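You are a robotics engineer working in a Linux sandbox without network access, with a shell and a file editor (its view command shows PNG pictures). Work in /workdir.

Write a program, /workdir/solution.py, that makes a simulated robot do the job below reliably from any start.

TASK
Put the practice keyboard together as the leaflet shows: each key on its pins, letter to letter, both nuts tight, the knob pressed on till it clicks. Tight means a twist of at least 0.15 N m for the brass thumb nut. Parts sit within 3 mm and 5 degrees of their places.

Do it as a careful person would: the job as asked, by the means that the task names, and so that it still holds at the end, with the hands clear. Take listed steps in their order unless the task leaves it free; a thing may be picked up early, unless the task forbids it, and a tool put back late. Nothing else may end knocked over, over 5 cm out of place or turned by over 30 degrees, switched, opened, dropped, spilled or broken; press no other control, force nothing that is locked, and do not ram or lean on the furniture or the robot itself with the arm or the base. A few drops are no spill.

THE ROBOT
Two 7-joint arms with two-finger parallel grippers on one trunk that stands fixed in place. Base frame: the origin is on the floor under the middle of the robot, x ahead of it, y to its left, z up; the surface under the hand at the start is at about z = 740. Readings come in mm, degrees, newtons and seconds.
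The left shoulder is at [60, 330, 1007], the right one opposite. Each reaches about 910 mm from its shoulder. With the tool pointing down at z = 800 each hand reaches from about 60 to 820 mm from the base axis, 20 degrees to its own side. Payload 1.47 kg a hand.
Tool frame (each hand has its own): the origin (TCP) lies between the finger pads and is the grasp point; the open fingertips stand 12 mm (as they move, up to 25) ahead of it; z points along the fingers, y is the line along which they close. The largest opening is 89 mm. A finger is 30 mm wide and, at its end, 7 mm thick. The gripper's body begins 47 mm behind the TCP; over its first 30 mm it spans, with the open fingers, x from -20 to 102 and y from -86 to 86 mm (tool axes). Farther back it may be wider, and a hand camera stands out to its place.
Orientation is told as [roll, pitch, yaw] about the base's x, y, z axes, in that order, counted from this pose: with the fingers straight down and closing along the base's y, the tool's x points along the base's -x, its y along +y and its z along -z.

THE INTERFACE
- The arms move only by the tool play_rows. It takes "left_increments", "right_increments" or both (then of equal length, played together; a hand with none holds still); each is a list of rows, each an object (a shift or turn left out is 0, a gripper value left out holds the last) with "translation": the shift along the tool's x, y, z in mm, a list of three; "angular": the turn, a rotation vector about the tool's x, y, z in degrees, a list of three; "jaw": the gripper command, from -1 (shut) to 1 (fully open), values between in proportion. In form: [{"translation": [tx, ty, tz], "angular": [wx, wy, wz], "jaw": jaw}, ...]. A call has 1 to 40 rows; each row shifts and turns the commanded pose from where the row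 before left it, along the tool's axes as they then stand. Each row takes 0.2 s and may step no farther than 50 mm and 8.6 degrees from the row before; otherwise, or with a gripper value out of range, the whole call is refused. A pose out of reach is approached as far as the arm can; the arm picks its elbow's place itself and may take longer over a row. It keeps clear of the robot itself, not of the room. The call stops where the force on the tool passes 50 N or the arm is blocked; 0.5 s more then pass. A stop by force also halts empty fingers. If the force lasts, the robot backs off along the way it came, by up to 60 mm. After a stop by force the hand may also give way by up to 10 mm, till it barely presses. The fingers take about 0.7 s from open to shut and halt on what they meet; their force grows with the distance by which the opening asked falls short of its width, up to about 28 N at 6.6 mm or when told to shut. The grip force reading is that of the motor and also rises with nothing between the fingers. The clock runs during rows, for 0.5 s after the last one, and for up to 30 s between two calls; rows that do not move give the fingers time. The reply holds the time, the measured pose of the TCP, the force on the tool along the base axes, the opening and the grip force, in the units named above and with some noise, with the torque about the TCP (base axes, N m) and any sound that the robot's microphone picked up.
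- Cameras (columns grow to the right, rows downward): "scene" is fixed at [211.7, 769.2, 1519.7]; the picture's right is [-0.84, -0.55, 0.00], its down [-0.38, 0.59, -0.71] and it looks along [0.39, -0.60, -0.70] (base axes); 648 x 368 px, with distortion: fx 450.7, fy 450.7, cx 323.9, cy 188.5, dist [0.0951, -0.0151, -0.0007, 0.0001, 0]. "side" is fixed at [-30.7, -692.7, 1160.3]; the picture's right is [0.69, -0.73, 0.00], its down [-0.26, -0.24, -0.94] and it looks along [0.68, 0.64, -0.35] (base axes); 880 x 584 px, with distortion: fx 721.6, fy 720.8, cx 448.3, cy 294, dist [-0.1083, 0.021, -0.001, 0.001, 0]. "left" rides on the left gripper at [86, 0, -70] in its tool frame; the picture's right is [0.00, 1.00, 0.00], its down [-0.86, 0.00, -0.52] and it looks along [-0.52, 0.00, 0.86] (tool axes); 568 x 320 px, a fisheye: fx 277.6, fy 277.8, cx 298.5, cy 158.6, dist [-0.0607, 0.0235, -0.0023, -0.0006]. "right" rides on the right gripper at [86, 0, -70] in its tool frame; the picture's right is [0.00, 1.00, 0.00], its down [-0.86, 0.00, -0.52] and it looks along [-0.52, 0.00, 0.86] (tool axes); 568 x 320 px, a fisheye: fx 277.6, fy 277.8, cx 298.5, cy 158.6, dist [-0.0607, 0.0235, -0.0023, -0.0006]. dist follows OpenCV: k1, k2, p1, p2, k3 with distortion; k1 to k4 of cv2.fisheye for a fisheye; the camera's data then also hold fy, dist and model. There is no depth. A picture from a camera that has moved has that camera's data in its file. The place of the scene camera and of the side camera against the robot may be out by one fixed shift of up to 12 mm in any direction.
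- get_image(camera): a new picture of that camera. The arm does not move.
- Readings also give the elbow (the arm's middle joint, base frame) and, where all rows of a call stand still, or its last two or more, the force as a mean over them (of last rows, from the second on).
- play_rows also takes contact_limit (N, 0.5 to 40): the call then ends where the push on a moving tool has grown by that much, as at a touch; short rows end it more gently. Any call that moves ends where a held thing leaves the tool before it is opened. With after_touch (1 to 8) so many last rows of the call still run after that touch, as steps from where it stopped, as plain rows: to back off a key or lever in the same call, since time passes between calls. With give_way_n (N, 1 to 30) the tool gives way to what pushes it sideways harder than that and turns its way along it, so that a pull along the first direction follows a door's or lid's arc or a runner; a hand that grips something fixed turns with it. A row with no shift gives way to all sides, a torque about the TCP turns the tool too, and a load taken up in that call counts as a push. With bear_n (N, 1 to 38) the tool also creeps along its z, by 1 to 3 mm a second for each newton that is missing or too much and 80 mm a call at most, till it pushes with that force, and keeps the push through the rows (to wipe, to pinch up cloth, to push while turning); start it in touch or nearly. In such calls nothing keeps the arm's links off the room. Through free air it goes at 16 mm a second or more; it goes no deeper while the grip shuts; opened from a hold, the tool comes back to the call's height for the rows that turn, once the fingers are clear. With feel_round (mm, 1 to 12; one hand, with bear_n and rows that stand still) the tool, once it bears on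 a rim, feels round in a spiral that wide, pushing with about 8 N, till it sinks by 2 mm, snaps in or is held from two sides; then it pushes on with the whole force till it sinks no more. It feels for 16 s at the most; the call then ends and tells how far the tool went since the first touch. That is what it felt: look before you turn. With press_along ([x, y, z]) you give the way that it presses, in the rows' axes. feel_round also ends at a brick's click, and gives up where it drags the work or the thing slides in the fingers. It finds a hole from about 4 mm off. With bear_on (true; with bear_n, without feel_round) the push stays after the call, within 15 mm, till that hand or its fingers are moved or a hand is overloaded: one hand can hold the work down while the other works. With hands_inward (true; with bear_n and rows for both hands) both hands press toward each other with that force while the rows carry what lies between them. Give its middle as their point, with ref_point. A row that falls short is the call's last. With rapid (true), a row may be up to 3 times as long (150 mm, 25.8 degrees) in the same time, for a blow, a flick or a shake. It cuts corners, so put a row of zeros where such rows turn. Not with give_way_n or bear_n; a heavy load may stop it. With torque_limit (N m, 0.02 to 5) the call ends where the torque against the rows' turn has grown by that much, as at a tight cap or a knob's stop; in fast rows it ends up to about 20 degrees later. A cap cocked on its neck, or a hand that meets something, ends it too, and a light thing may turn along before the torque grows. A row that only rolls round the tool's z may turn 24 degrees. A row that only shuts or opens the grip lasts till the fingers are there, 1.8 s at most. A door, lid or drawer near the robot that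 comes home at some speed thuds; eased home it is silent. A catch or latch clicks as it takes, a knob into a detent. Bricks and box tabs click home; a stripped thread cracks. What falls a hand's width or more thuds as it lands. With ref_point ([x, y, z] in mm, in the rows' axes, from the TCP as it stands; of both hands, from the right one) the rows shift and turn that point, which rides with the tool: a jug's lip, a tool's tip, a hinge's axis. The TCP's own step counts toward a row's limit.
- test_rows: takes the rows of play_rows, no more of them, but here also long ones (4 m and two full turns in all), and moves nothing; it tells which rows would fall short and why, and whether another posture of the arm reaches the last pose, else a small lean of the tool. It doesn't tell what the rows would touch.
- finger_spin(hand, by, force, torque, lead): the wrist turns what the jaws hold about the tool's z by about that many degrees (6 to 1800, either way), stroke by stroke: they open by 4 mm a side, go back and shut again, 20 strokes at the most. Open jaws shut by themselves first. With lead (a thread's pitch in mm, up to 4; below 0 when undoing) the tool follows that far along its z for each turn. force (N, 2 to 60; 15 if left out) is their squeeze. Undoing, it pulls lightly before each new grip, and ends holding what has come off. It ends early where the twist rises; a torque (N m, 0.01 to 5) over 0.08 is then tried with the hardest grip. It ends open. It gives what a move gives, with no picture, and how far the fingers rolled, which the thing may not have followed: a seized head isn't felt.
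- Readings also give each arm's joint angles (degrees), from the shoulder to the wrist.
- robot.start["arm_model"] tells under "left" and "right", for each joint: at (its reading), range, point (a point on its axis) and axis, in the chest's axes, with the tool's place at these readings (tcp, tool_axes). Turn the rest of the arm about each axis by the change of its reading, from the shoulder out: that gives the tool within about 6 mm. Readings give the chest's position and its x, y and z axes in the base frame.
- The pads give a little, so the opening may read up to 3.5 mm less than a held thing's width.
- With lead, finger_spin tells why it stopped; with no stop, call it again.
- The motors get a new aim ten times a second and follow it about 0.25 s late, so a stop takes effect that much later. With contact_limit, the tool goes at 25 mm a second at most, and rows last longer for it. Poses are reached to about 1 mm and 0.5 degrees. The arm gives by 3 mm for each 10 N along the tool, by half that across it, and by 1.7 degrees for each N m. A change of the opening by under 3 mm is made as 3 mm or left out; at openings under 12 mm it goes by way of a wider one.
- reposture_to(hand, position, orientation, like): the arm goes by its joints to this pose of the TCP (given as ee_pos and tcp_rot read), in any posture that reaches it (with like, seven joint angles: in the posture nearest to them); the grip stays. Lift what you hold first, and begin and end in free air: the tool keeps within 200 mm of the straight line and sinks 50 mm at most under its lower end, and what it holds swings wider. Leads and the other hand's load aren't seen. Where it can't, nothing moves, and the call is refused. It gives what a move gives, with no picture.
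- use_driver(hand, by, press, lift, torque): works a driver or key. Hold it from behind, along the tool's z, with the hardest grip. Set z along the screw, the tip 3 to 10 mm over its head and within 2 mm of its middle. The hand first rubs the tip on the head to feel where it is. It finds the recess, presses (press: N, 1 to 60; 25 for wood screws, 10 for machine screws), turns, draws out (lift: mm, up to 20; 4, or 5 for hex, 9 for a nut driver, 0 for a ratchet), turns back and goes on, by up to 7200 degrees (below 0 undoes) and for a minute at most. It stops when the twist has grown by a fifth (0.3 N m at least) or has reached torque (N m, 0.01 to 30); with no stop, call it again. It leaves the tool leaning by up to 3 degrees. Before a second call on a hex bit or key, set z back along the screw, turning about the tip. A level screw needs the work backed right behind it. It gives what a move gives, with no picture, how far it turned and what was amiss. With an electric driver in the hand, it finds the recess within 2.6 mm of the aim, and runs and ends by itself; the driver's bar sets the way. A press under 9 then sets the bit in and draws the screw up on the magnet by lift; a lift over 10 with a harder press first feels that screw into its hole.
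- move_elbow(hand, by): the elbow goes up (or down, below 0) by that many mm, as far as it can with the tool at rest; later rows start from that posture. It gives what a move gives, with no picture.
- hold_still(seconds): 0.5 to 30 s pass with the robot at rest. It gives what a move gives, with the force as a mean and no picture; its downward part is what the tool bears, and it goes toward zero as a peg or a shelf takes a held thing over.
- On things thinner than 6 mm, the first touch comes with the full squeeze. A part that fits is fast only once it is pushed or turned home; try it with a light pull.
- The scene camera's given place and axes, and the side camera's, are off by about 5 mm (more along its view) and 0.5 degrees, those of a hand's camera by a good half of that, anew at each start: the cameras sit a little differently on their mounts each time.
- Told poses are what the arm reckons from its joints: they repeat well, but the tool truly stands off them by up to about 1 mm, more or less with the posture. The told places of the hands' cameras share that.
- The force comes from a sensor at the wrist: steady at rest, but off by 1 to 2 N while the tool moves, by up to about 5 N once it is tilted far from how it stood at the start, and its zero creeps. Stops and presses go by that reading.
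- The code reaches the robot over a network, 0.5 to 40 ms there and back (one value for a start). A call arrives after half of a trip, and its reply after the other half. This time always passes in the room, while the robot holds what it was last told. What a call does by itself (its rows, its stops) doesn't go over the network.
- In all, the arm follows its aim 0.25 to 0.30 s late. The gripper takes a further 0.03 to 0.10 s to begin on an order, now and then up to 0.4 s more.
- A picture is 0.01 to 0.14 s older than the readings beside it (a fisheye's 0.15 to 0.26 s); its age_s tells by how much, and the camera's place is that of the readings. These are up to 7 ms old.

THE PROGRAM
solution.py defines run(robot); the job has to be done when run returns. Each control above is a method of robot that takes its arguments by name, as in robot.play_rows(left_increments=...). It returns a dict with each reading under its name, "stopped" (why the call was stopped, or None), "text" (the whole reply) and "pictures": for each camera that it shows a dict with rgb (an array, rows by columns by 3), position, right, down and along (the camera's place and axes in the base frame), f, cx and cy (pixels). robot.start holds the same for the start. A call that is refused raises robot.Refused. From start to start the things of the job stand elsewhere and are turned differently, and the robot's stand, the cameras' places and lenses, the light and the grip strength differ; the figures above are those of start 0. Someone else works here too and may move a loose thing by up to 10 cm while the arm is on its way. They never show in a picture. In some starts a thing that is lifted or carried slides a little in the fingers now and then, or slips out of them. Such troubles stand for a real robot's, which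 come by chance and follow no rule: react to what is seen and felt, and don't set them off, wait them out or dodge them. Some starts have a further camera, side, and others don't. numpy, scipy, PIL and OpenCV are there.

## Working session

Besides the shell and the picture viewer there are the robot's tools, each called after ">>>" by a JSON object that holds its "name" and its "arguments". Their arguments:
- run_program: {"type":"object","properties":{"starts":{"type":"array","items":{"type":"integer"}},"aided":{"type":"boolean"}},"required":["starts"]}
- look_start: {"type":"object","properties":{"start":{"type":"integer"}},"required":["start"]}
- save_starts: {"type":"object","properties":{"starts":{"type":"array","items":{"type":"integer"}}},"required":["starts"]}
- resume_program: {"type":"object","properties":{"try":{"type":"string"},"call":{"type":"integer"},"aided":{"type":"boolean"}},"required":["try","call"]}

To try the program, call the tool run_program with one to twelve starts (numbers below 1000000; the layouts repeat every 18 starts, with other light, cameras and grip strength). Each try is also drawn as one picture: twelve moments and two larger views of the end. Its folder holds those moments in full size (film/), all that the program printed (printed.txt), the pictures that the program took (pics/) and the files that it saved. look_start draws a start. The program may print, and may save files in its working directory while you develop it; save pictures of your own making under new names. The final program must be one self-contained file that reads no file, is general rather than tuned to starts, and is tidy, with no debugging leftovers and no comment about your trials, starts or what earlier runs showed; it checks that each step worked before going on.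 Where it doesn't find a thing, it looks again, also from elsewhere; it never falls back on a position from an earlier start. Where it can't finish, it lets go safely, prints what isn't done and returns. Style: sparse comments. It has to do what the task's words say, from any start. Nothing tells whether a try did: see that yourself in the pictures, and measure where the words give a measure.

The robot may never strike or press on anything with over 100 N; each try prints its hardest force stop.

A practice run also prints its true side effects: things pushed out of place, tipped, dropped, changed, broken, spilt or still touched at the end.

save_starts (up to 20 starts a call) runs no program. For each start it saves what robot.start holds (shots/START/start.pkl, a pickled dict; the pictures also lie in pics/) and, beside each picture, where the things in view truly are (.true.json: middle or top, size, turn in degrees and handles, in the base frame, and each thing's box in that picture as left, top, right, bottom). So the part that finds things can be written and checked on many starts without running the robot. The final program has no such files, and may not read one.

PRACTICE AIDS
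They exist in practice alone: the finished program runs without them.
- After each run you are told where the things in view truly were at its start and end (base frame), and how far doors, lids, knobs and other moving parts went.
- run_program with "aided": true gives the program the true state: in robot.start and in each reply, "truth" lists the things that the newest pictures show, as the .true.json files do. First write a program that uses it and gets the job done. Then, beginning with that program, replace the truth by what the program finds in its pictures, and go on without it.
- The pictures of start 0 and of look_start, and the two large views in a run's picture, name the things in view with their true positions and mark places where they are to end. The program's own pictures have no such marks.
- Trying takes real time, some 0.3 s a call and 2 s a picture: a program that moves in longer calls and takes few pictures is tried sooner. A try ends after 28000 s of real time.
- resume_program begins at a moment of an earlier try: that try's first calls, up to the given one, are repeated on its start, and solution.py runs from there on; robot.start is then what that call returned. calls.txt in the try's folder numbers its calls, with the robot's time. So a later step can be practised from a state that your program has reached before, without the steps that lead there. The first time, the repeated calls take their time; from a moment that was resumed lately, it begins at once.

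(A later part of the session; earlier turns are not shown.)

```bash
cd /workdir; ls; ls dev runs; wc -l dev/p*.py dev/harness.py; cat dev/mk.sh
```

```text
__pycache__
dev
pics
runs
shots
solution.py
start0
dev:
ba.pkl
ba.py
bases.pkl
dv.py
e1.py
e2.py
e3.py
e4.py
e5.py
fing.py
geo.py
harness.py
k1.py
mk.sh
mont.py
old_p5.txt
ov.py
p1_core.py
p2_fit.py
p3_parts.py
p4_plan.py
p5_job.py
sol.py
t_col.py
t_find.py
t_plan.py
vlib.py
xlib.py

runs:
002_start0
003_start0
004_start0
005_start0
006_start18
006_start20
006_start24
006_start30
007_start0
008_start0
008_start30
009_start30
010_start1
010_start7
011_start2
011_start3
  363 dev/p1_core.py
  217 dev/p2_fit.py
  336 dev/p3_parts.py
  210 dev/p4_plan.py
  417 dev/p5_job.py
   65 dev/harness.py
 1608 total
cd /workdir/dev; cat p[0-9]*.py harness.py > ../solution.py
[ -n "$1" ] && echo "RESUME = ('$1', $2)" >> ../solution.py
python3 -m py_compile ../solution.py; python3 -m pyflakes ../solution.py 2>/dev/null | head
```

```bash
cd /workdir/dev; cat p1_core.py
```

```text
"""Puts the practice keyboard together: black keys, white keys, top panel, nuts, knob."""
import itertools
import math

import cv2
import numpy as np
from scipy.spatial import ConvexHull
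from scipy.spatial.transform import Rotation

TABLE = 740.0
UP = np.array([0.0, 0.0, 1.0])
DOWN = np.diag([-1.0, 1.0, -1.0])
ARM_SPAN, WRIST_LENGTH, WRIST_OFFSET = 648.9, 246.9, 76.0


class Trouble(Exception):
    """A step did not come out as meant."""


# ---------------------------------------------------------------- poses

def turn(vector):
    return Rotation.from_rotvec(vector, degrees=True).as_matrix()


def turn_of(matrix):
    return Rotation.from_matrix(matrix).as_rotvec(degrees=True)


def frame(position=(0, 0, 0), axes=None):
    pose = np.eye(4)
    pose[:3, 3] = position
    if axes is not None:
        pose[:3, :3] = axes
    return pose


def flat(x, y, z, yaw):
    return frame((x, y, z), turn([0, 0, yaw]))


def tool(position, yaw, lean=(0, 0)):
    return frame(position, turn([lean[0], lean[1], 0]) @ turn([0, 0, yaw]) @ DOWN)


def split(pose):
    """The yaw and lean that tool() makes this pose from."""
    axis = np.cross(-UP, pose[:3, 2])
    size = np.linalg.norm(axis)
    lean = axis * math.degrees(math.atan2(size, -pose[2, 2])) / max(size, 1e-9)
    level = turn(-lean) @ pose[:3, :3] @ DOWN
    return math.degrees(math.atan2(level[1, 0], level[0, 0])), lean[:2]


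def inverse(pose):
    return np.linalg.inv(pose)


def apply(pose, points):
    return np.asarray(points, float) @ pose[:3, :3].T + pose[:3, 3]


def nudged(pose, change):
    return pose @ frame(change[:3], turn(change[3:6]))


def difference(pose, other):
    """The change that nudges one pose into the other."""
    change = inverse(pose) @ other
    return np.r_[change[:3, 3], turn_of(change[:3, :3])]


def within(change, mm, degrees):
    return np.linalg.norm(change[:3]) <= mm and np.linalg.norm(change[3:6]) <= degrees


def shifted(pose, by):
    return frame(by) @ pose


def raised(pose, by):
    return shifted(pose, (0, 0, by))


def backed(pose, by):
    return pose @ frame((0, 0, -by))


def yaw_of(pose):
    return math.degrees(math.atan2(pose[1, 0], pose[0, 0]))


def wrap(angle):
    return (angle + 180.0) % 360.0 - 180.0


def tip_length(opening):
    return math.sqrt(55.0 ** 2 - ((opening - 17.0) / 2) ** 2) - 29.8


# ---------------------------------------------------------------- cameras

MOUNT = frame((86.0, 0.0, -70.0), turn([0, -31.15, 0]) @ turn([0, 0, 90]))


class View:
    """One picture, with its lens and the pose it was taken from."""

    def __init__(self, picture, hand=None, opening=None, mount=None, tool_pose=None):
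        self.rgb = np.asarray(picture["rgb"], np.float32)
        self.focal = np.array([picture["f"], picture.get("fy", picture["f"])], float)
        self.centre = np.array([picture["cx"], picture["cy"]], float)
        self.dist = np.r_[picture.get("dist", ()), np.zeros(5)]
        self.fisheye = picture.get("model") == "fisheye"
        axes = np.stack([picture["right"], picture["down"], picture["along"]], 1)
        self.told = frame(picture["position"], Rotation.from_matrix(axes).as_matrix())
        self.hand, self.opening, self.masks = hand, opening, {}
        self.tool = self.told @ inverse(MOUNT) if tool_pose is None else tool_pose
        self.pose = self.told if mount is None else nudged(self.told, mount)

    def pixels(self, points, pose=None):
        x, y, z = np.moveaxis(apply(inverse(self.pose if pose is None else pose), points), -1, 0)
        k = self.dist
        if self.fisheye:
            r = np.hypot(x, y) + 1e-9
            t = np.minimum(np.arctan2(r, z), 1.6)
            q = t * t
            scale = t * (1 + q * (k[0] + q * (k[1] + q * (k[2] + q * k[3])))) / r
            u, v = x * scale, y * scale
        else:
            z = np.maximum(z, 1e-3)
            x, y = np.clip(x / z, -1.3, 1.3), np.clip(y / z, -1.3, 1.3)
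            q = x * x + y * y
            scale = 1 + q * (k[0] + q * (k[1] + q * k[4]))
            u = x * scale + 2 * k[2] * x * y + k[3] * (q + 2 * x * x)
            v = y * scale + 2 * k[3] * x * y + k[2] * (q + 2 * y * y)
        return np.stack([u, v], -1) * self.focal + self.centre

    def sample(self, pixels, image=None, how=cv2.INTER_LINEAR):
        grid = np.asarray(pixels, np.float32)
        rows = grid.reshape(1, -1, 2) if grid.ndim == 2 else grid
        found = cv2.remap(self.rgb if image is None else image, rows, None, how)
        return found[0] if grid.ndim == 2 else found

    def clear(self, grow=2):
        """Mask of the pixels that show neither the fingers nor the lens's rim."""
        key = (grow, self.pose.tobytes())
        if key not in self.masks:
            v, u = np.ogrid[:self.rgb.shape[0], :self.rgb.shape[1]]
            mask = (np.hypot(u - self.centre[0], v - self.centre[1]) < 0.98 * self.focal[0]).astype(np.uint8)
            mask[[0, -1]] = mask[:, [0, -1]] = 0
            for side, block in itertools.product((-1, 1), finger_blocks(self.opening)):
                corners = self.pixels(apply(self.tool, block * (1, side, 1)))
                cv2.fillConvexPoly(mask, cv2.convexHull(np.round(corners).astype(np.int32)), 0)
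            self.masks[key] = cv2.erode(mask, np.ones((2 * grow + 1,) * 2, np.uint8))
        return self.masks[key]

    def from_above(self, area, z, step, image=None):
        """The plane at height z as a picture whose rows run along x and columns along y."""
        x, y = np.mgrid[area[0]:area[1]:step, area[2]:area[3]:step]
        pixels = self.pixels(np.stack([x, y, np.full(x.shape, float(z))], -1))
        seen = self.sample(pixels, self.clear(4 if self.hand else 1), cv2.INTER_NEAREST) > 0
        return self.sample(pixels, image), seen


def box(xs, ys, zs):
    return np.array(list(itertools.product(xs, ys, zs)), float)


def finger_blocks(opening):
    half, tip = opening / 2, tip_length(opening)
    return [box((-15, 15), (half, half + 7), (tip - 42, tip)),
            box((-10, 10), (half, half + 13), (tip - 42, tip - 18)),
            np.vstack([box((-15, 15), (half - 1, half + 18), (tip - 40,)),
                       box((-15, 15), (half - 10, half + 55), (tip - 75,))])]


# ---------------------------------------------------------------- arms

class Arm:
    def __init__(self, robot, name):
        self.robot, self.name = robot, name
        self.side = 1 if name == "left" else -1
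        self.reply = robot.start
        point = robot.start["arm_model"][name]["point"][1]
        self.shoulder = np.array(robot.start["chest position"]) + point
        self.mount = np.zeros(6)
        self.parked, self.clicked = False, False
        self.resync()

    def call(self, control, **arguments):
        self.reply = getattr(self.robot, control)(**arguments)
        sounds = self.reply["text"].partition("heard:")[2].partition("\n")[0]
        self.clicked |= "snap" in sounds or "click" in sounds
        return self.reply["stopped"]

    def read(self, what):
        return np.array(self.reply[f"{self.name}_{what}"], float)

    @property
    def pose(self):
        axes = Rotation.from_euler("xyz", self.read("tcp_rot"), degrees=True).as_matrix()
        return frame(self.read("ee_pos"), axes @ DOWN)

    @property
    def opening(self):
        return float(self.read("gripper_width"))

    def resync(self):
        self.aim, self.trust = self.pose, 1
        self.wind = self.winding(self.aim, self.read("joint angles")[6] + 180)

    def bearing(self, position):
        return math.degrees(math.atan2(position[1] - self.shoulder[1], position[0] - self.shoulder[0]))

    def winding(self, pose, near=180):
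        """The tool's yaw against the arm's bearing; the last joint allows 5 to 355."""
        bearing = np.arctan2(pose[..., 1, 3] - self.shoulder[1], pose[..., 0, 3] - self.shoulder[0])
        yaw = np.arctan2(-pose[..., 0, 1] - pose[..., 1, 0], pose[..., 1, 1] - pose[..., 0, 0])
        return near + wrap(self.side * np.degrees(yaw - bearing) - near)

    def slack(self, pose):
        """How many mm the arm could still stretch at this pose."""
        z = pose[..., :3, 2]
        wrist = pose[..., :3, 3] - WRIST_LENGTH * z - self.shoulder
        along = (wrist * z).sum(-1)
        across = np.linalg.norm(wrist - along[..., None] * z, axis=-1)
        return ARM_SPAN - np.hypot(along, across - WRIST_OFFSET)

    def within_reach(self, pose, slack=6):
        """The pose, leant outward as far as the arm needs it."""
        outward = math.radians(self.bearing(pose[:3, 3]))
        more = turn([math.sin(outward), -math.cos(outward), 0])
        pose = pose.copy()
        for _ in range(60):
            if self.slack(pose) >= slack:
                break
            pose[:3, :3] = more @ pose[:3, :3]
        return pose

    def rows(self, poses, step=48.0, angle=8.3):
        rows, last = [], self.aim
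        for pose in poses:
            shift = pose[:3, 3] - last[:3, 3]
            spin = turn_of(last[:3, :3].T @ pose[:3, :3])
            count = max(1, math.ceil(np.linalg.norm(shift) / step), math.ceil(np.linalg.norm(spin) / angle))
            for i in range(count):
                axes = last[:3, :3] @ turn(spin * i / count)
                rows.append({"translation": (axes.T @ shift / count).tolist(), "angular": (spin / count).tolist()})
            last = pose
        return rows

    def play(self, rows, **options):
        return self.call("play_rows", **{self.name + "_increments": rows}, **options)

    def follow(self, poses, step=48.0, opening=None):
        """Moves through free air."""
        rows = self.rows(poses, step)
        if opening is not None:
            rows[0]["jaw"] = jaw_for(opening)
        for first in range(0, len(rows), 40):
            stopped = self.play(rows[first:first + 40])
            if stopped or "out of reach" in self.reply["text"]:
                self.resync()
                raise Trouble(f"the {self.name} arm did not get there ({stopped or 'out of reach'})")
        self.aim = poses[-1].copy()
        self.wind = self.winding(self.aim, self.read("joint angles")[6] + 180)
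        if self.astray():
            self.rest()
            if self.astray():
                self.resync()
                raise Trouble(f"the {self.name} arm fell short")

    def error(self):
        return difference(self.aim, self.pose)

    def astray(self):
        return not within(self.error(), 6, 2)

    def sweep(self, start, goal, wind):
        """Poses from start to goal that turn the wrist the way it can go; also the final winding."""
        end = self.winding(goal, wind)
        if not -6 <= end <= 366:
            end %= 360
        lean, lean_end = split(start)[1], split(goal)[1]
        shift = goal[:3, 3] - start[:3, 3]
        yaw_change = self.side * (end - wind) + self.bearing(goal[:3, 3]) - self.bearing(start[:3, 3])
        count = math.ceil(max(np.linalg.norm(shift) / 45, (abs(yaw_change) + np.linalg.norm(lean_end - lean)) / 7.3))
        poses = []
        for part in np.r_[0.35, 1:count, count - 0.35] / count if count > 1 else []:
            position = start[:3, 3] + shift * part
            yaw = self.bearing(position) + self.side * (wind + (end - wind) * part)
            poses.append(self.within_reach(tool(position, yaw, lean + (lean_end - lean) * part), 4))
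        return poses + [goal], end

    def path(self, goals):
        poses, last, wind = [], self.aim, self.wind
        for goal in goals:
            more, wind = self.sweep(last, goal, wind)
            poses += more
            last = goal
        return poses

    def move(self, *goals, **options):
        self.follow(self.path(goals), **options)

    def settle(self, goal):
        """Moves to a pose nearby and corrects till the readings agree with it."""
        self.move(goal)
        for _ in range(3):
            error = difference(self.pose, goal)
            if within(error * (1, 1, 0.4, 0.5, 0.5, 1), 0.35, 0.17):
                break
            self.follow([nudged(self.aim, 0.85 * error)])

    def touch(self, goal, limit, step):
        """Goes straight to the goal unless it meets something; tells how many mm were left."""
        start, way = self.aim, goal[:3, 3] - self.aim[:3, 3]
        rows = self.rows([goal], max(step, np.linalg.norm(way) / 39))
        if not self.play(rows, contact_limit=limit):
            self.aim = goal.copy()
            if "out of reach" in self.reply["text"]:
                self.resync()
                raise Trouble(f"the {self.name} arm did not get there (out of reach)")
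            return 0.0
        part = np.clip((self.pose[:3, 3] - start[:3, 3]) @ way / (way @ way), 0, 1)
        self.aim = frame(start[:3, 3] + part * way, start[:3, :3] @ turn(part * turn_of(start[:3, :3].T @ goal[:3, :3])))
        return max(0.01, (1 - part) * float(np.linalg.norm(way)))

    def unwind(self):
        """Turns the wrist away from its end stop, if it stands near it."""
        angle = self.read("joint angles")[6]
        if abs(angle) > 160:
            self.follow([frame(self.aim[:3, 3], turn([0, 0, -math.copysign(25, angle) * self.side]) @ self.aim[:3, :3])])

    def grip(self, opening):
        self.play([{"jaw": jaw_for(opening)}])
        return self.opening

    def rest(self):
        """Waits till the arm stands; the commanded pose is the running mean of what the readings then say of it."""
        self.call("hold_still", seconds=0.5)
        if not self.astray():
            self.trust = min(self.trust + 1, 8)
            self.aim = nudged(self.aim, self.error() / self.trust)

    def look(self):
        self.rest()
        picture = self.robot.get_image(camera=self.name)["pictures"][self.name]
        return View(picture, self.name, self.opening, self.mount, self.pose)

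    def eye_on(self, target, distance, yaw, pitch=0.0):
        """The tool pose from which the hand's camera looks at a point."""
        for more in range(0, 90, 5):
            pose = frame(target, turn([0, 0, yaw + self.side * more]) @ turn([0, pitch, 0]) @ DOWN @ MOUNT[:3, :3])
            pose = pose @ frame((0, 0, -distance)) @ inverse(MOUNT)
            if 15 < self.winding(pose) < 270:
                break
        return self.within_reach(pose)


def jaw_for(opening):
    return float(np.clip(opening / 44.5 - 1, -1, 1))
```

```bash
cd /workdir/dev; cat p5_job.py
```

```text
# ---------------------------------------------------------------- the job

STEPS = ([(BLACK_KEY, [(SLOT_X[slot], 0, SEAT_Z) for slot in BLACK_SLOTS])]
         + [(shape, [(LOW_C_X + index * PITCH, 0, SEAT_Z)]) for index, shape in enumerate(WHITE_KEYS)]
         + [(PANEL, [(*np.mean(STUDS, 0), DECK_Z)]), (NUT, [(*stud, DECK_Z + 12) for stud in STUDS]), (KNOB, [(*SHAFT, DECK_Z)])])
SWEEPS = {"left": ((-50, -190), (-80, 170), (-330, 250), (-380, 110), (-370, -30), (-340, -170)),
          "right": ((290, 250), (320, 110), (320, -30), (280, -170))}
TWIST = 0.22

# Offsets from a seat (x, y, yaw) that are tried in turn till a part goes down.
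KEY_TRIES = ((0, -0.6, 0), (0, -1.4, 0), (0.7, -0.7, 0), (-0.7, -0.7, 0), (0, -0.7, 0.5), (0, -0.7, -0.5), (0, 0.4, 0), (0, -2.2, 0))
PANEL_TRIES = ((0, 0, 0), (0, 0, 0), (1, 0, 0), (-1, 0, 0), (0, 1, 0), (0, -1, 0), (0, 0, 0.45), (0, 0, -0.45), (2.2, 0, 0), (-2.2, 0, 0))
ROUND_TRIES = ((0, 0, 0), *((x, y, 0) for radius in (1.2, 2.4) for x, y, _ in circle((0, 0, 0), radius, 5)))


class Job:
    def __init__(self, robot):
        self.arms = [Arm(robot, "left"), Arm(robot, "right")]
        self.arm, self.base, self.held, self.focus = self.arms[0], None, None, None
        self.loose, self.fitted = [], []
        self.room = np.full(Chart.size, 99.0)

    # -- moving about

    def relief(self, without=None):
        return Relief([Part(BASE, self.base)] + [part for part in self.fitted + self.loose if part is not without], self.room)

    def park(self, arm):
        if not arm.parked:
            self.arm, goal = arm, tool((320, 340 * arm.side, 1090), 28 * arm.side)
            if self.base is None:
                arm.move(raised(arm.aim, max(0, 1120 - arm.aim[2, 3]) * (abs(arm.aim[1, 3]) > 380)), goal)
            else:
                self.travel(goal)
            arm.parked = True

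    def use(self, arm):
        for other in self.arms:
            if other is not arm:
                self.park(other)
        self.arm, arm.parked = arm, False
        return arm

    def travel(self, goal, opening=None):
        """Goes up, across and down to a pose by the way that keeps best clear of everything."""
        arm, part = self.arm, self.held
        points = hand_points(max(opening or 0, arm.opening))
        if part:
            points = np.vstack([points, apply(inverse(part.hold), part.shape.edges.points[::2])])
        relief, hub, routes = self.relief(part), self.base[:2, 3] - (110, 0), []
        for height, pulls in itertools.product((25, 48, 70, 90, 130), ((0, 0), (0.4, 0), (0, 0.4), (0.4, 0.4), (0.9, 0.9))):
            ends = [raised(pose, max(0, TABLE + height - apply(pose, points)[:, 2].min())) for pose in (arm.aim, goal)]
            inner = [shifted(pose, (*(pull * (hub - pose[:2, 3])), 0)) for pose, pull in zip(ends, pulls) if pull]
            across = [arm.within_reach(pose, 4) for pose in [ends[0]] + inner + [ends[1]]]
            poses = arm.path(across)
            risen = np.array(poses[len(arm.path(across[:1])) - 1:])
            crowding = relief.crowding(carry(risen, points)) + 300 * (np.abs(arm.winding(risen) - 180) > 176)
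            routes.append((crowding.max() + crowding.mean() + len(poses) / 2 + height / 10, across))
        cost, across = min(routes, key=lambda route: route[0])
        if cost > 100: log('travel', arm.name, round(cost), len(across), goal[:3, 3])  #dev
        goals = [arm.aim] + across + [goal]
        goals = [b for a, b in zip(goals, goals[1:]) if not np.allclose(a, b, atol=1e-3)]
        arm.move(*goals or [goal], opening=opening)

    # -- looking

    def set_up(self):
        """Calibrates each hand's camera on the base and looks the table over."""
        views = []
        for arm in self.arms:
            self.use(arm)
            views += [self.calibrate()] + self.sweep()
        chart = self.take_stock(views)
        self.room = room_on(chart.bare, chart.cover, self.loose + [Part(BASE, self.base)])
        if self.missing():
            self.take_stock(views + self.sweep_all((50, -70), 35))

    def calibrate(self):
        arm = self.arm
        for x, y in ((570, 90), (620, 150), (520, 0), (620, -100), (520, 280)):
            arm.move(arm.eye_on((x, y, TABLE + FLOOR_Z), 290, 0), opening=89)
            views = [arm.look()]
            fits = [locate_base(views[0])]
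            if fits[0] is None:
                continue
            for back, distance, yaw, pitch in ((-60, 165, 0, -5), (-70, 220, 90, 0)):
                arm.move(arm.eye_on(apply(fits[0].pose, (22, back, FLOOR_Z)), distance, yaw * arm.side, pitch))
                views.append(arm.look())
                fits.append(locate_base(views[-1]))
            if all(fits):
                fit = calibrate(views, fits)
                log('cal', fit.x[:10], fit.pose[:3, 3], round(yaw_of(fit.pose), 2), round(fit.share(), 2))  #dev
                if fit.share() > 0.7:
                    arm.mount, self.base = fit.mount, fit.pose
                    views[0].pose = nudged(views[0].told, arm.mount)
                    return views[0]
        raise Trouble("the keyboard's base was not found")

    def survey(self, target, yaw=0, distance=305):
        goal = self.arm.eye_on((*target[:2], TABLE), distance, yaw * self.arm.side, 6)
        self.travel(goal, None if self.held else 89)
        return self.arm.look()

    def sweep(self, shift=(0, 0), yaw=0):
        return [self.survey(apply(self.base, (x + shift[0], y + shift[1], 0)), yaw) for x, y in SWEEPS[self.arm.name]]

    def sweep_all(self, shift=(0, 0), yaw=0):
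        views = []
        for arm in sorted(self.arms, key=lambda arm: arm.parked):
            self.use(arm)
            views += self.sweep(shift, yaw)
        return views

    def stock(self):
        return {shape: len(places) - sum(part.shape is shape for part in self.fitted) for shape, places in STEPS}

    def missing(self):
        return [shape for shape, count in self.stock().items() if sum(part.shape is shape for part in self.loose) < count]

    def take_stock(self, views):
        for v in views: dump(v)  #dev
        chart = Chart(views)
        self.loose = find_parts(views, chart, self.stock(), [Part(BASE, self.base)], self.loose)
        log('parts', len(views), *[f'{p.shape.name}{p.centre[:2].round()}{p.merit:.2f}' for p in self.loose], 'MISSING' * bool(self.missing()), *[s.name for s in self.missing()])  #dev
        return chart

    def search(self, shape):
        """Looks round where things went wrong, and then everywhere, till all parts of this shape are found."""
        if self.focus is not None:
            self.take_stock([self.survey(self.focus + (ahead, 0, 0)) for ahead in (70, -70)])
        for shift, yaw in (((0, 0), 0), ((50, -70), 35)):
            if shape in self.missing():
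                self.take_stock(self.sweep_all(shift, yaw))
        self.focus = None

    def landmarks(self, view, base):
        """The marks on the base and on what is fitted to it, as far as they are in plain sight."""
        outline = base_outline(True)
        for part in self.fitted:
            if part.shape in WHITE_KEYS or part.shape is PANEL:
                outline.join(part.shape.marks.only(np.isin(part.shape.marks.tags, ("dot", "stripe"))), part.place)
        points = apply(base, outline.points)
        hidden = Part(WALLS, base).hides(view, points)
        for part in self.fitted:
            hidden |= Part(part.shape, base @ frame(part.place)).hides(view, points)
        if self.held:
            hidden |= Part(self.held.shape, view.tool @ inverse(self.held.hold)).hides(view, points)
        return outline.only(~hidden)

    def sight_base(self, view, guess=None):
        """Brings the base's pose up to date from a picture; tells whether the base was there."""
        guess = self.base if guess is None else guess
        for reaches in ((4, 3, 2, 1.5), (12, 8, 5, 3, 2, 1.5)):
            fit = fit_pose([view], self.landmarks(view, guess), guess, (3, 3, 0.4, 0.01, 0.01, 1), reaches)
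            log('base', fit.x, fit.count('dot'), fit.count('slot'), fit.count('stripe'), round(fit.share(), 2), fit.doubt[[0, 1, 5]])  #dev
            if fit.count() > 40 and fit.share() > 0.6:
                self.base = flat(*fit.pose[:2, 3], TABLE, yaw_of(fit.pose))
                for part in self.fitted:
                    part.pose = self.base @ frame(part.place)
                return True
        return False

    def find_base(self):
        for yaw in (0, 40, 80):
            view = self.survey(apply(self.base, (0, -50, 0)), yaw, 270)
            if self.sight_base(view) or (guess := spot_base(view)) is not None and self.sight_base(view, guess):
                return
        raise Trouble("the keyboard's base was not found")

    def sight_held(self, view):
        """Corrects where the held part sits in the fingers; tells whether it is still about as it was taken."""
        part = self.held
        spread = ((1.5, 0.4, 0.4, 0.3, 1.5, 0.4) if part.shape is PANEL else (1.5, 0.5, 0.4, 0.1, 0.1, 0.01) if is_round(part.shape)
                  else (0.4, 1.5, 0.4, 1, 0.3, 0.4))
        fit = fit_shape([view], part.shape, view.tool @ inverse(part.hold), spread, ((6, 4), (2, 1.5)))
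        change = difference(part.hold, inverse(fit.pose) @ view.tool)
        log('held', change, fit.count(), round(fit.share(), 2), 'dot', fit.count('dot'), self.arm.opening)  #dev
        if fit.share() < 0.35 or not within(change, 2.5, 2.5) or part.shape in WHITE_KEYS and fit.share("dot") < 0.4:
            return False
        part.hold = nudged(part.hold, change * ((0.4, 0, 0, 0, 0, 0) if part.shape is BLACK_KEY else (0.5, 0.6, 0, 0, 0.5, 0.7)))
        return True

    def sits(self, view, shape, seat):
        """Whether a picture shows a part of this shape on its seat."""
        if shape is BLACK_KEY:
            top = np.vstack([box((-2.5, 2.5), np.linspace(-18, 34, 10), (27,)), box((-3, 3), (56, 72), (KEY_TOP,))])
            grey = np.linalg.norm(hue_of(view.sample(view.pixels(apply(seat, top)))), axis=1)
            log('seated black', np.percentile(grey, (50, 85, 100)))  #dev
            return (grey < 0.3).mean() > 0.8
        spread = (0.6, 0.6, 3, 0.01, 0.01, 0.01) if is_round(shape) else (1, 1, 3, 0.5, 2, 0.7) if shape is PANEL else (
            1, 1, 3, 2, 0.5, 0.7)
        fit = fit_shape([view], shape, seat, spread, ((6, 4), (2, 1.5)))
        log('seated', shape.name, fit.x, fit.count(), round(fit.share(), 2), 'dot', fit.count('dot'))  #dev
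        return fit.share() > 0.5 and within(fit.x, 2.8, 2) and (shape not in WHITE_KEYS or fit.share("dot") > 0.5)

    # -- taking and laying down

    def take(self, part, grip):
        arm, shape = self.use(grip.arm), part.shape
        self.focus = part.centre
        self.travel(arm.within_reach(backed(part.pose @ grip.before, 60)), max(60, grip.opening))
        view = arm.look()
        seen = [refound(view, other, part.pose) for other in ((NUT, KNOB) if is_round(shape) else (shape,))]
        log('take', shape.name, *[(round(p.merit, 2), difference(part.pose, p.pose)) for p in seen])  #dev
        seen = max(seen, key=merit_of)
        if seen.merit < 0.45 or seen.shape is not shape:
            self.loose.remove(part)
            raise Trouble(f"the {shape.name} is not where it was")
        part.pose = seen.pose
        goal = part.pose @ grip.before
        clear = apply(part.pose, shape.corners)[:, 2].max() + 6 - apply(goal, hand_points(grip.opening))[:, 2].min()
        arm.move(backed(goal, clear + 15), backed(goal, clear), opening=grip.opening)
        left = arm.touch(goal, 4, 4)
        if left > 3 or abs(arm.grip(0) - grip.width) > 2.5:
            log('missed', left, arm.opening)  #dev
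            arm.grip(grip.opening)
            arm.move(backed(arm.aim, clear))
            self.loose.remove(part)
            raise Trouble(f"the fingers missed the {shape.name}")
        log('gripped', left, arm.opening, difference(goal, arm.pose))  #dev
        part.hold, part.width = nudged(grip.after, difference(goal, arm.pose) * (1, 0, 1, 0, 1, 0)), arm.opening
        self.held = part
        arm.follow([raised(arm.aim, 12)], 6)
        self.check_grip()

    def check_grip(self):
        if abs(self.arm.opening - self.held.width) > 2.5:
            raise Trouble(f"the {self.held.shape.name} slipped")

    def let_go(self, gap):
        part, self.held = self.held, None
        self.arm.grip(part.width + gap)
        return part

    def lay(self, spot):
        arm, goal = self.arm, spot @ self.held.hold
        self.focus = spot[:3, 3]
        self.travel(raised(goal, 14))
        self.check_grip()
        left = arm.touch(raised(goal, -3), 2, 2)
        log('laid', left, arm.opening)  #dev
        self.check_grip()
        self.let_go(14).pose = spot
        arm.move(backed(arm.aim, 40))

    def fetch(self, part, seats):
        grip, spot = plan_fetching(self.arms, part, seats, self.relief(part))
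        if grip is None or grip.cost > Relief.CLASH:
            self.focus = part.centre
            raise Trouble(f"the {part.shape.name} cannot be taken where it lies")
        log('fetch', part.shape.name, grip.arm.name, round(grip.cost), grip.before[:3, 3], split(grip.before), spot[:3, 3], round(yaw_of(spot)))  #dev
        self.take(part, grip)
        self.lay(spot)

    def put_aside(self, seats):
        part = self.held
        part.pose = self.arm.aim @ inverse(part.hold)
        grip = Grip(self.arm, part.hold, part.hold, part.width, part.width + 14, 0)
        self.lay(plan_staging(self.arms, part, grip, seats, self.relief(part))[1])

    # -- fitting

    def seats(self, shape, places):
        seats = [seat for place in places for seat in twins(shape, self.base @ frame(place))]
        return [seat for seat in seats if abs(wrap(yaw_of(seat))) < 35] if is_round(shape) else seats

    def fit(self, shape, places):
        """Fits one part of this shape at one of these places on the base."""
        for _ in range(4):
            seats = self.seats(shape, places)
            plans = [(part, *plan_fitting(self.arms, part, seats, self.relief(part))) for part in self.loose if part.shape is shape]
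            if not plans:
                raise Trouble(f"no {shape.name} was found")
            part, grip, pose, seat = min(plans, key=lambda plan: plan[1].cost)
            log('plan', shape.name, part.centre, grip.arm.name, round(grip.cost), grip.opening)  #dev
            if grip.cost < 150:
                break
            self.fetch(part, seats)
        else:
            raise Trouble(f"the {shape.name} could not be brought within reach")
        part.pose, local = pose, inverse(self.base) @ seat
        place = min(places, key=lambda place: math.dist(place, local[:3, 3]))
        self.take(part, grip)
        {PANEL: self.fit_panel, NUT: self.fit_nut, KNOB: self.fit_knob}.get(shape, self.fit_key)(local)
        part.pose, part.place = self.base @ frame(place), place
        self.loose.remove(part)
        self.fitted.append(part)

    def hover(self, local, offset):
        """Brings the held part near its seat and looks at both; tells the seat's pose."""
        self.travel(self.base @ shifted(local, offset) @ self.held.hold)
        view = self.arm.look()
        self.check_grip()
        if not self.sight_held(view):
            raise Trouble(f"the {self.held.shape.name} has shifted in the fingers")
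        if not self.sight_base(view):
            self.find_base()
            self.travel(self.base @ shifted(local, offset) @ self.held.hold)
        return self.base @ local

    def lower(self, seat, height, enough, tries):
        """Lowers the held part to a pose, feeling for the way; tells how many mm it stayed above."""
        arm = self.arm
        for x, y, yaw in tries:
            goal = seat @ flat(x, y, 0, yaw) @ self.held.hold
            arm.settle(raised(goal, height))
            left = arm.touch(raised(arm.aim, goal[2, 3] - arm.pose[2, 3]), 3, 2)
            log('down', round(left, 1), (x, y, yaw), difference(goal, arm.pose), arm.read('ft_force'))  #dev
            self.check_grip()
            if left < enough:
                return left
            arm.follow([raised(arm.aim, 3)])
            height = left + 3
        raise Trouble(f"the {self.held.shape.name} did not go down")

    def confirm(self, shape, local, pose):
        """Looks from a pose whether the part that was just let go sits as it should."""
        self.focus = apply(self.base, local[:3, 3])
        self.arm.move(raised(self.arm.aim, 20))
        self.arm.move(pose, opening=80)
        view = self.arm.look()
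        self.sight_base(view)
        if not self.sits(view, shape, self.base @ local):
            log('NOT SEATED')  #dev

    def fit_key(self, local):
        shape = self.held.shape
        white = shape in WHITE_KEYS
        seat = self.hover(local, (0, 0 if white else -26, 32))
        self.lower(raised(seat, 7.5 if white else -0.5), 22, 3 if white else 2, KEY_TRIES)
        self.let_go(7)
        self.confirm(shape, local, shifted(self.arm.aim, (0 if white else -30, 0, 50)))

    def fit_panel(self, local):
        seat = self.hover(local, (0, -30, 32))
        self.arm.move(raised(seat, 30) @ self.held.hold)
        self.lower(raised(seat, 8), 16, 4, PANEL_TRIES)
        self.let_go(10)
        self.confirm(PANEL, local, self.arm.eye_on(apply(self.base, (0, 10, DECK_Z)), 230, 0, 5))

    def fit_nut(self, local):
        arm = self.arm
        seat = self.hover(local, (0, 0, 25))
        self.lower(seat, 12, 6, ROUND_TRIES)
        goal = seat @ self.held.hold  #dev
        self.held = None
        for _ in range(5):
            stopped = arm.call("finger_spin", hand=arm.name, by=1800, force=15, torque=TWIST, lead=0.8)
            arm.resync()
            log('spun', difference(goal, arm.pose), arm.opening, stopped, arm.reply['text'].partition('fingers rolled')[2].split())  #dev
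            if stopped or arm.opening < 28:
                break
        self.confirm(NUT, local, arm.eye_on(seat[:3, 3], 190, 0))

    def fit_knob(self, local):
        arm = self.arm
        seat = self.hover(local, (0, 0, 28))
        arm.clicked = False
        self.lower(seat, 15, 3.5, ROUND_TRIES)
        self.let_go(10)
        top = frame(seat[:3, 3] + (KNOB.high[2] + tip_length(0)) * UP, arm.aim[:3, :3])
        arm.move(raised(top, 8))
        arm.grip(0)
        for force in (15, 28, 40):
            if not arm.clicked:
                left = arm.touch(raised(top, -16), force, 1)
                log('pressed', force, left, arm.clicked, difference(top, arm.pose), arm.read('ft_force'))  #dev
                arm.move(raised(top, 3))
        self.confirm(KNOB, local, arm.eye_on(seat[:3, 3], 190, 0))

    # -- the whole

    def recover(self, shape, places):
        """Gets the hand free and finds out how things now lie."""
        arm = self.arm
        arm.rest()
        arm.resync()
        arm.unwind()
        if self.held and arm.opening > 5:
            self.put_aside(self.seats(shape, places))
        elif self.held:
            self.loose.remove(self.held)
            self.held, self.focus = None, arm.pose[:3, 3]
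        self.search(shape)

    def assemble(self):
        for shape, places in STEPS:
            setbacks = 0
            while places := [place for place in places if all(part.place != place for part in self.fitted)]:
                try:
                    if setbacks and not recovered:
                        self.recover(shape, places)
                        recovered = True
                        checkpoint(self)  #dev
                    self.fit(shape, places)
                    checkpoint(self)  #dev
                except Trouble as trouble:
                    log('TROUBLE', trouble, self.arm.pose[:3, 3])  #dev
                    checkpoint(self)  #dev
                    setbacks, recovered = setbacks + 1, False
                    if setbacks > 2:
                        raise


def run(robot):
    job = Job(robot)
    if not restore(job):  #dev
        job.set_up()
    checkpoint(job)  #dev
    try:
        job.assemble()
    except Trouble as trouble:
        print("Not done:", trouble)
    for arm in sorted(job.arms, key=lambda arm: arm is not job.arm):
        job.park(arm)
```

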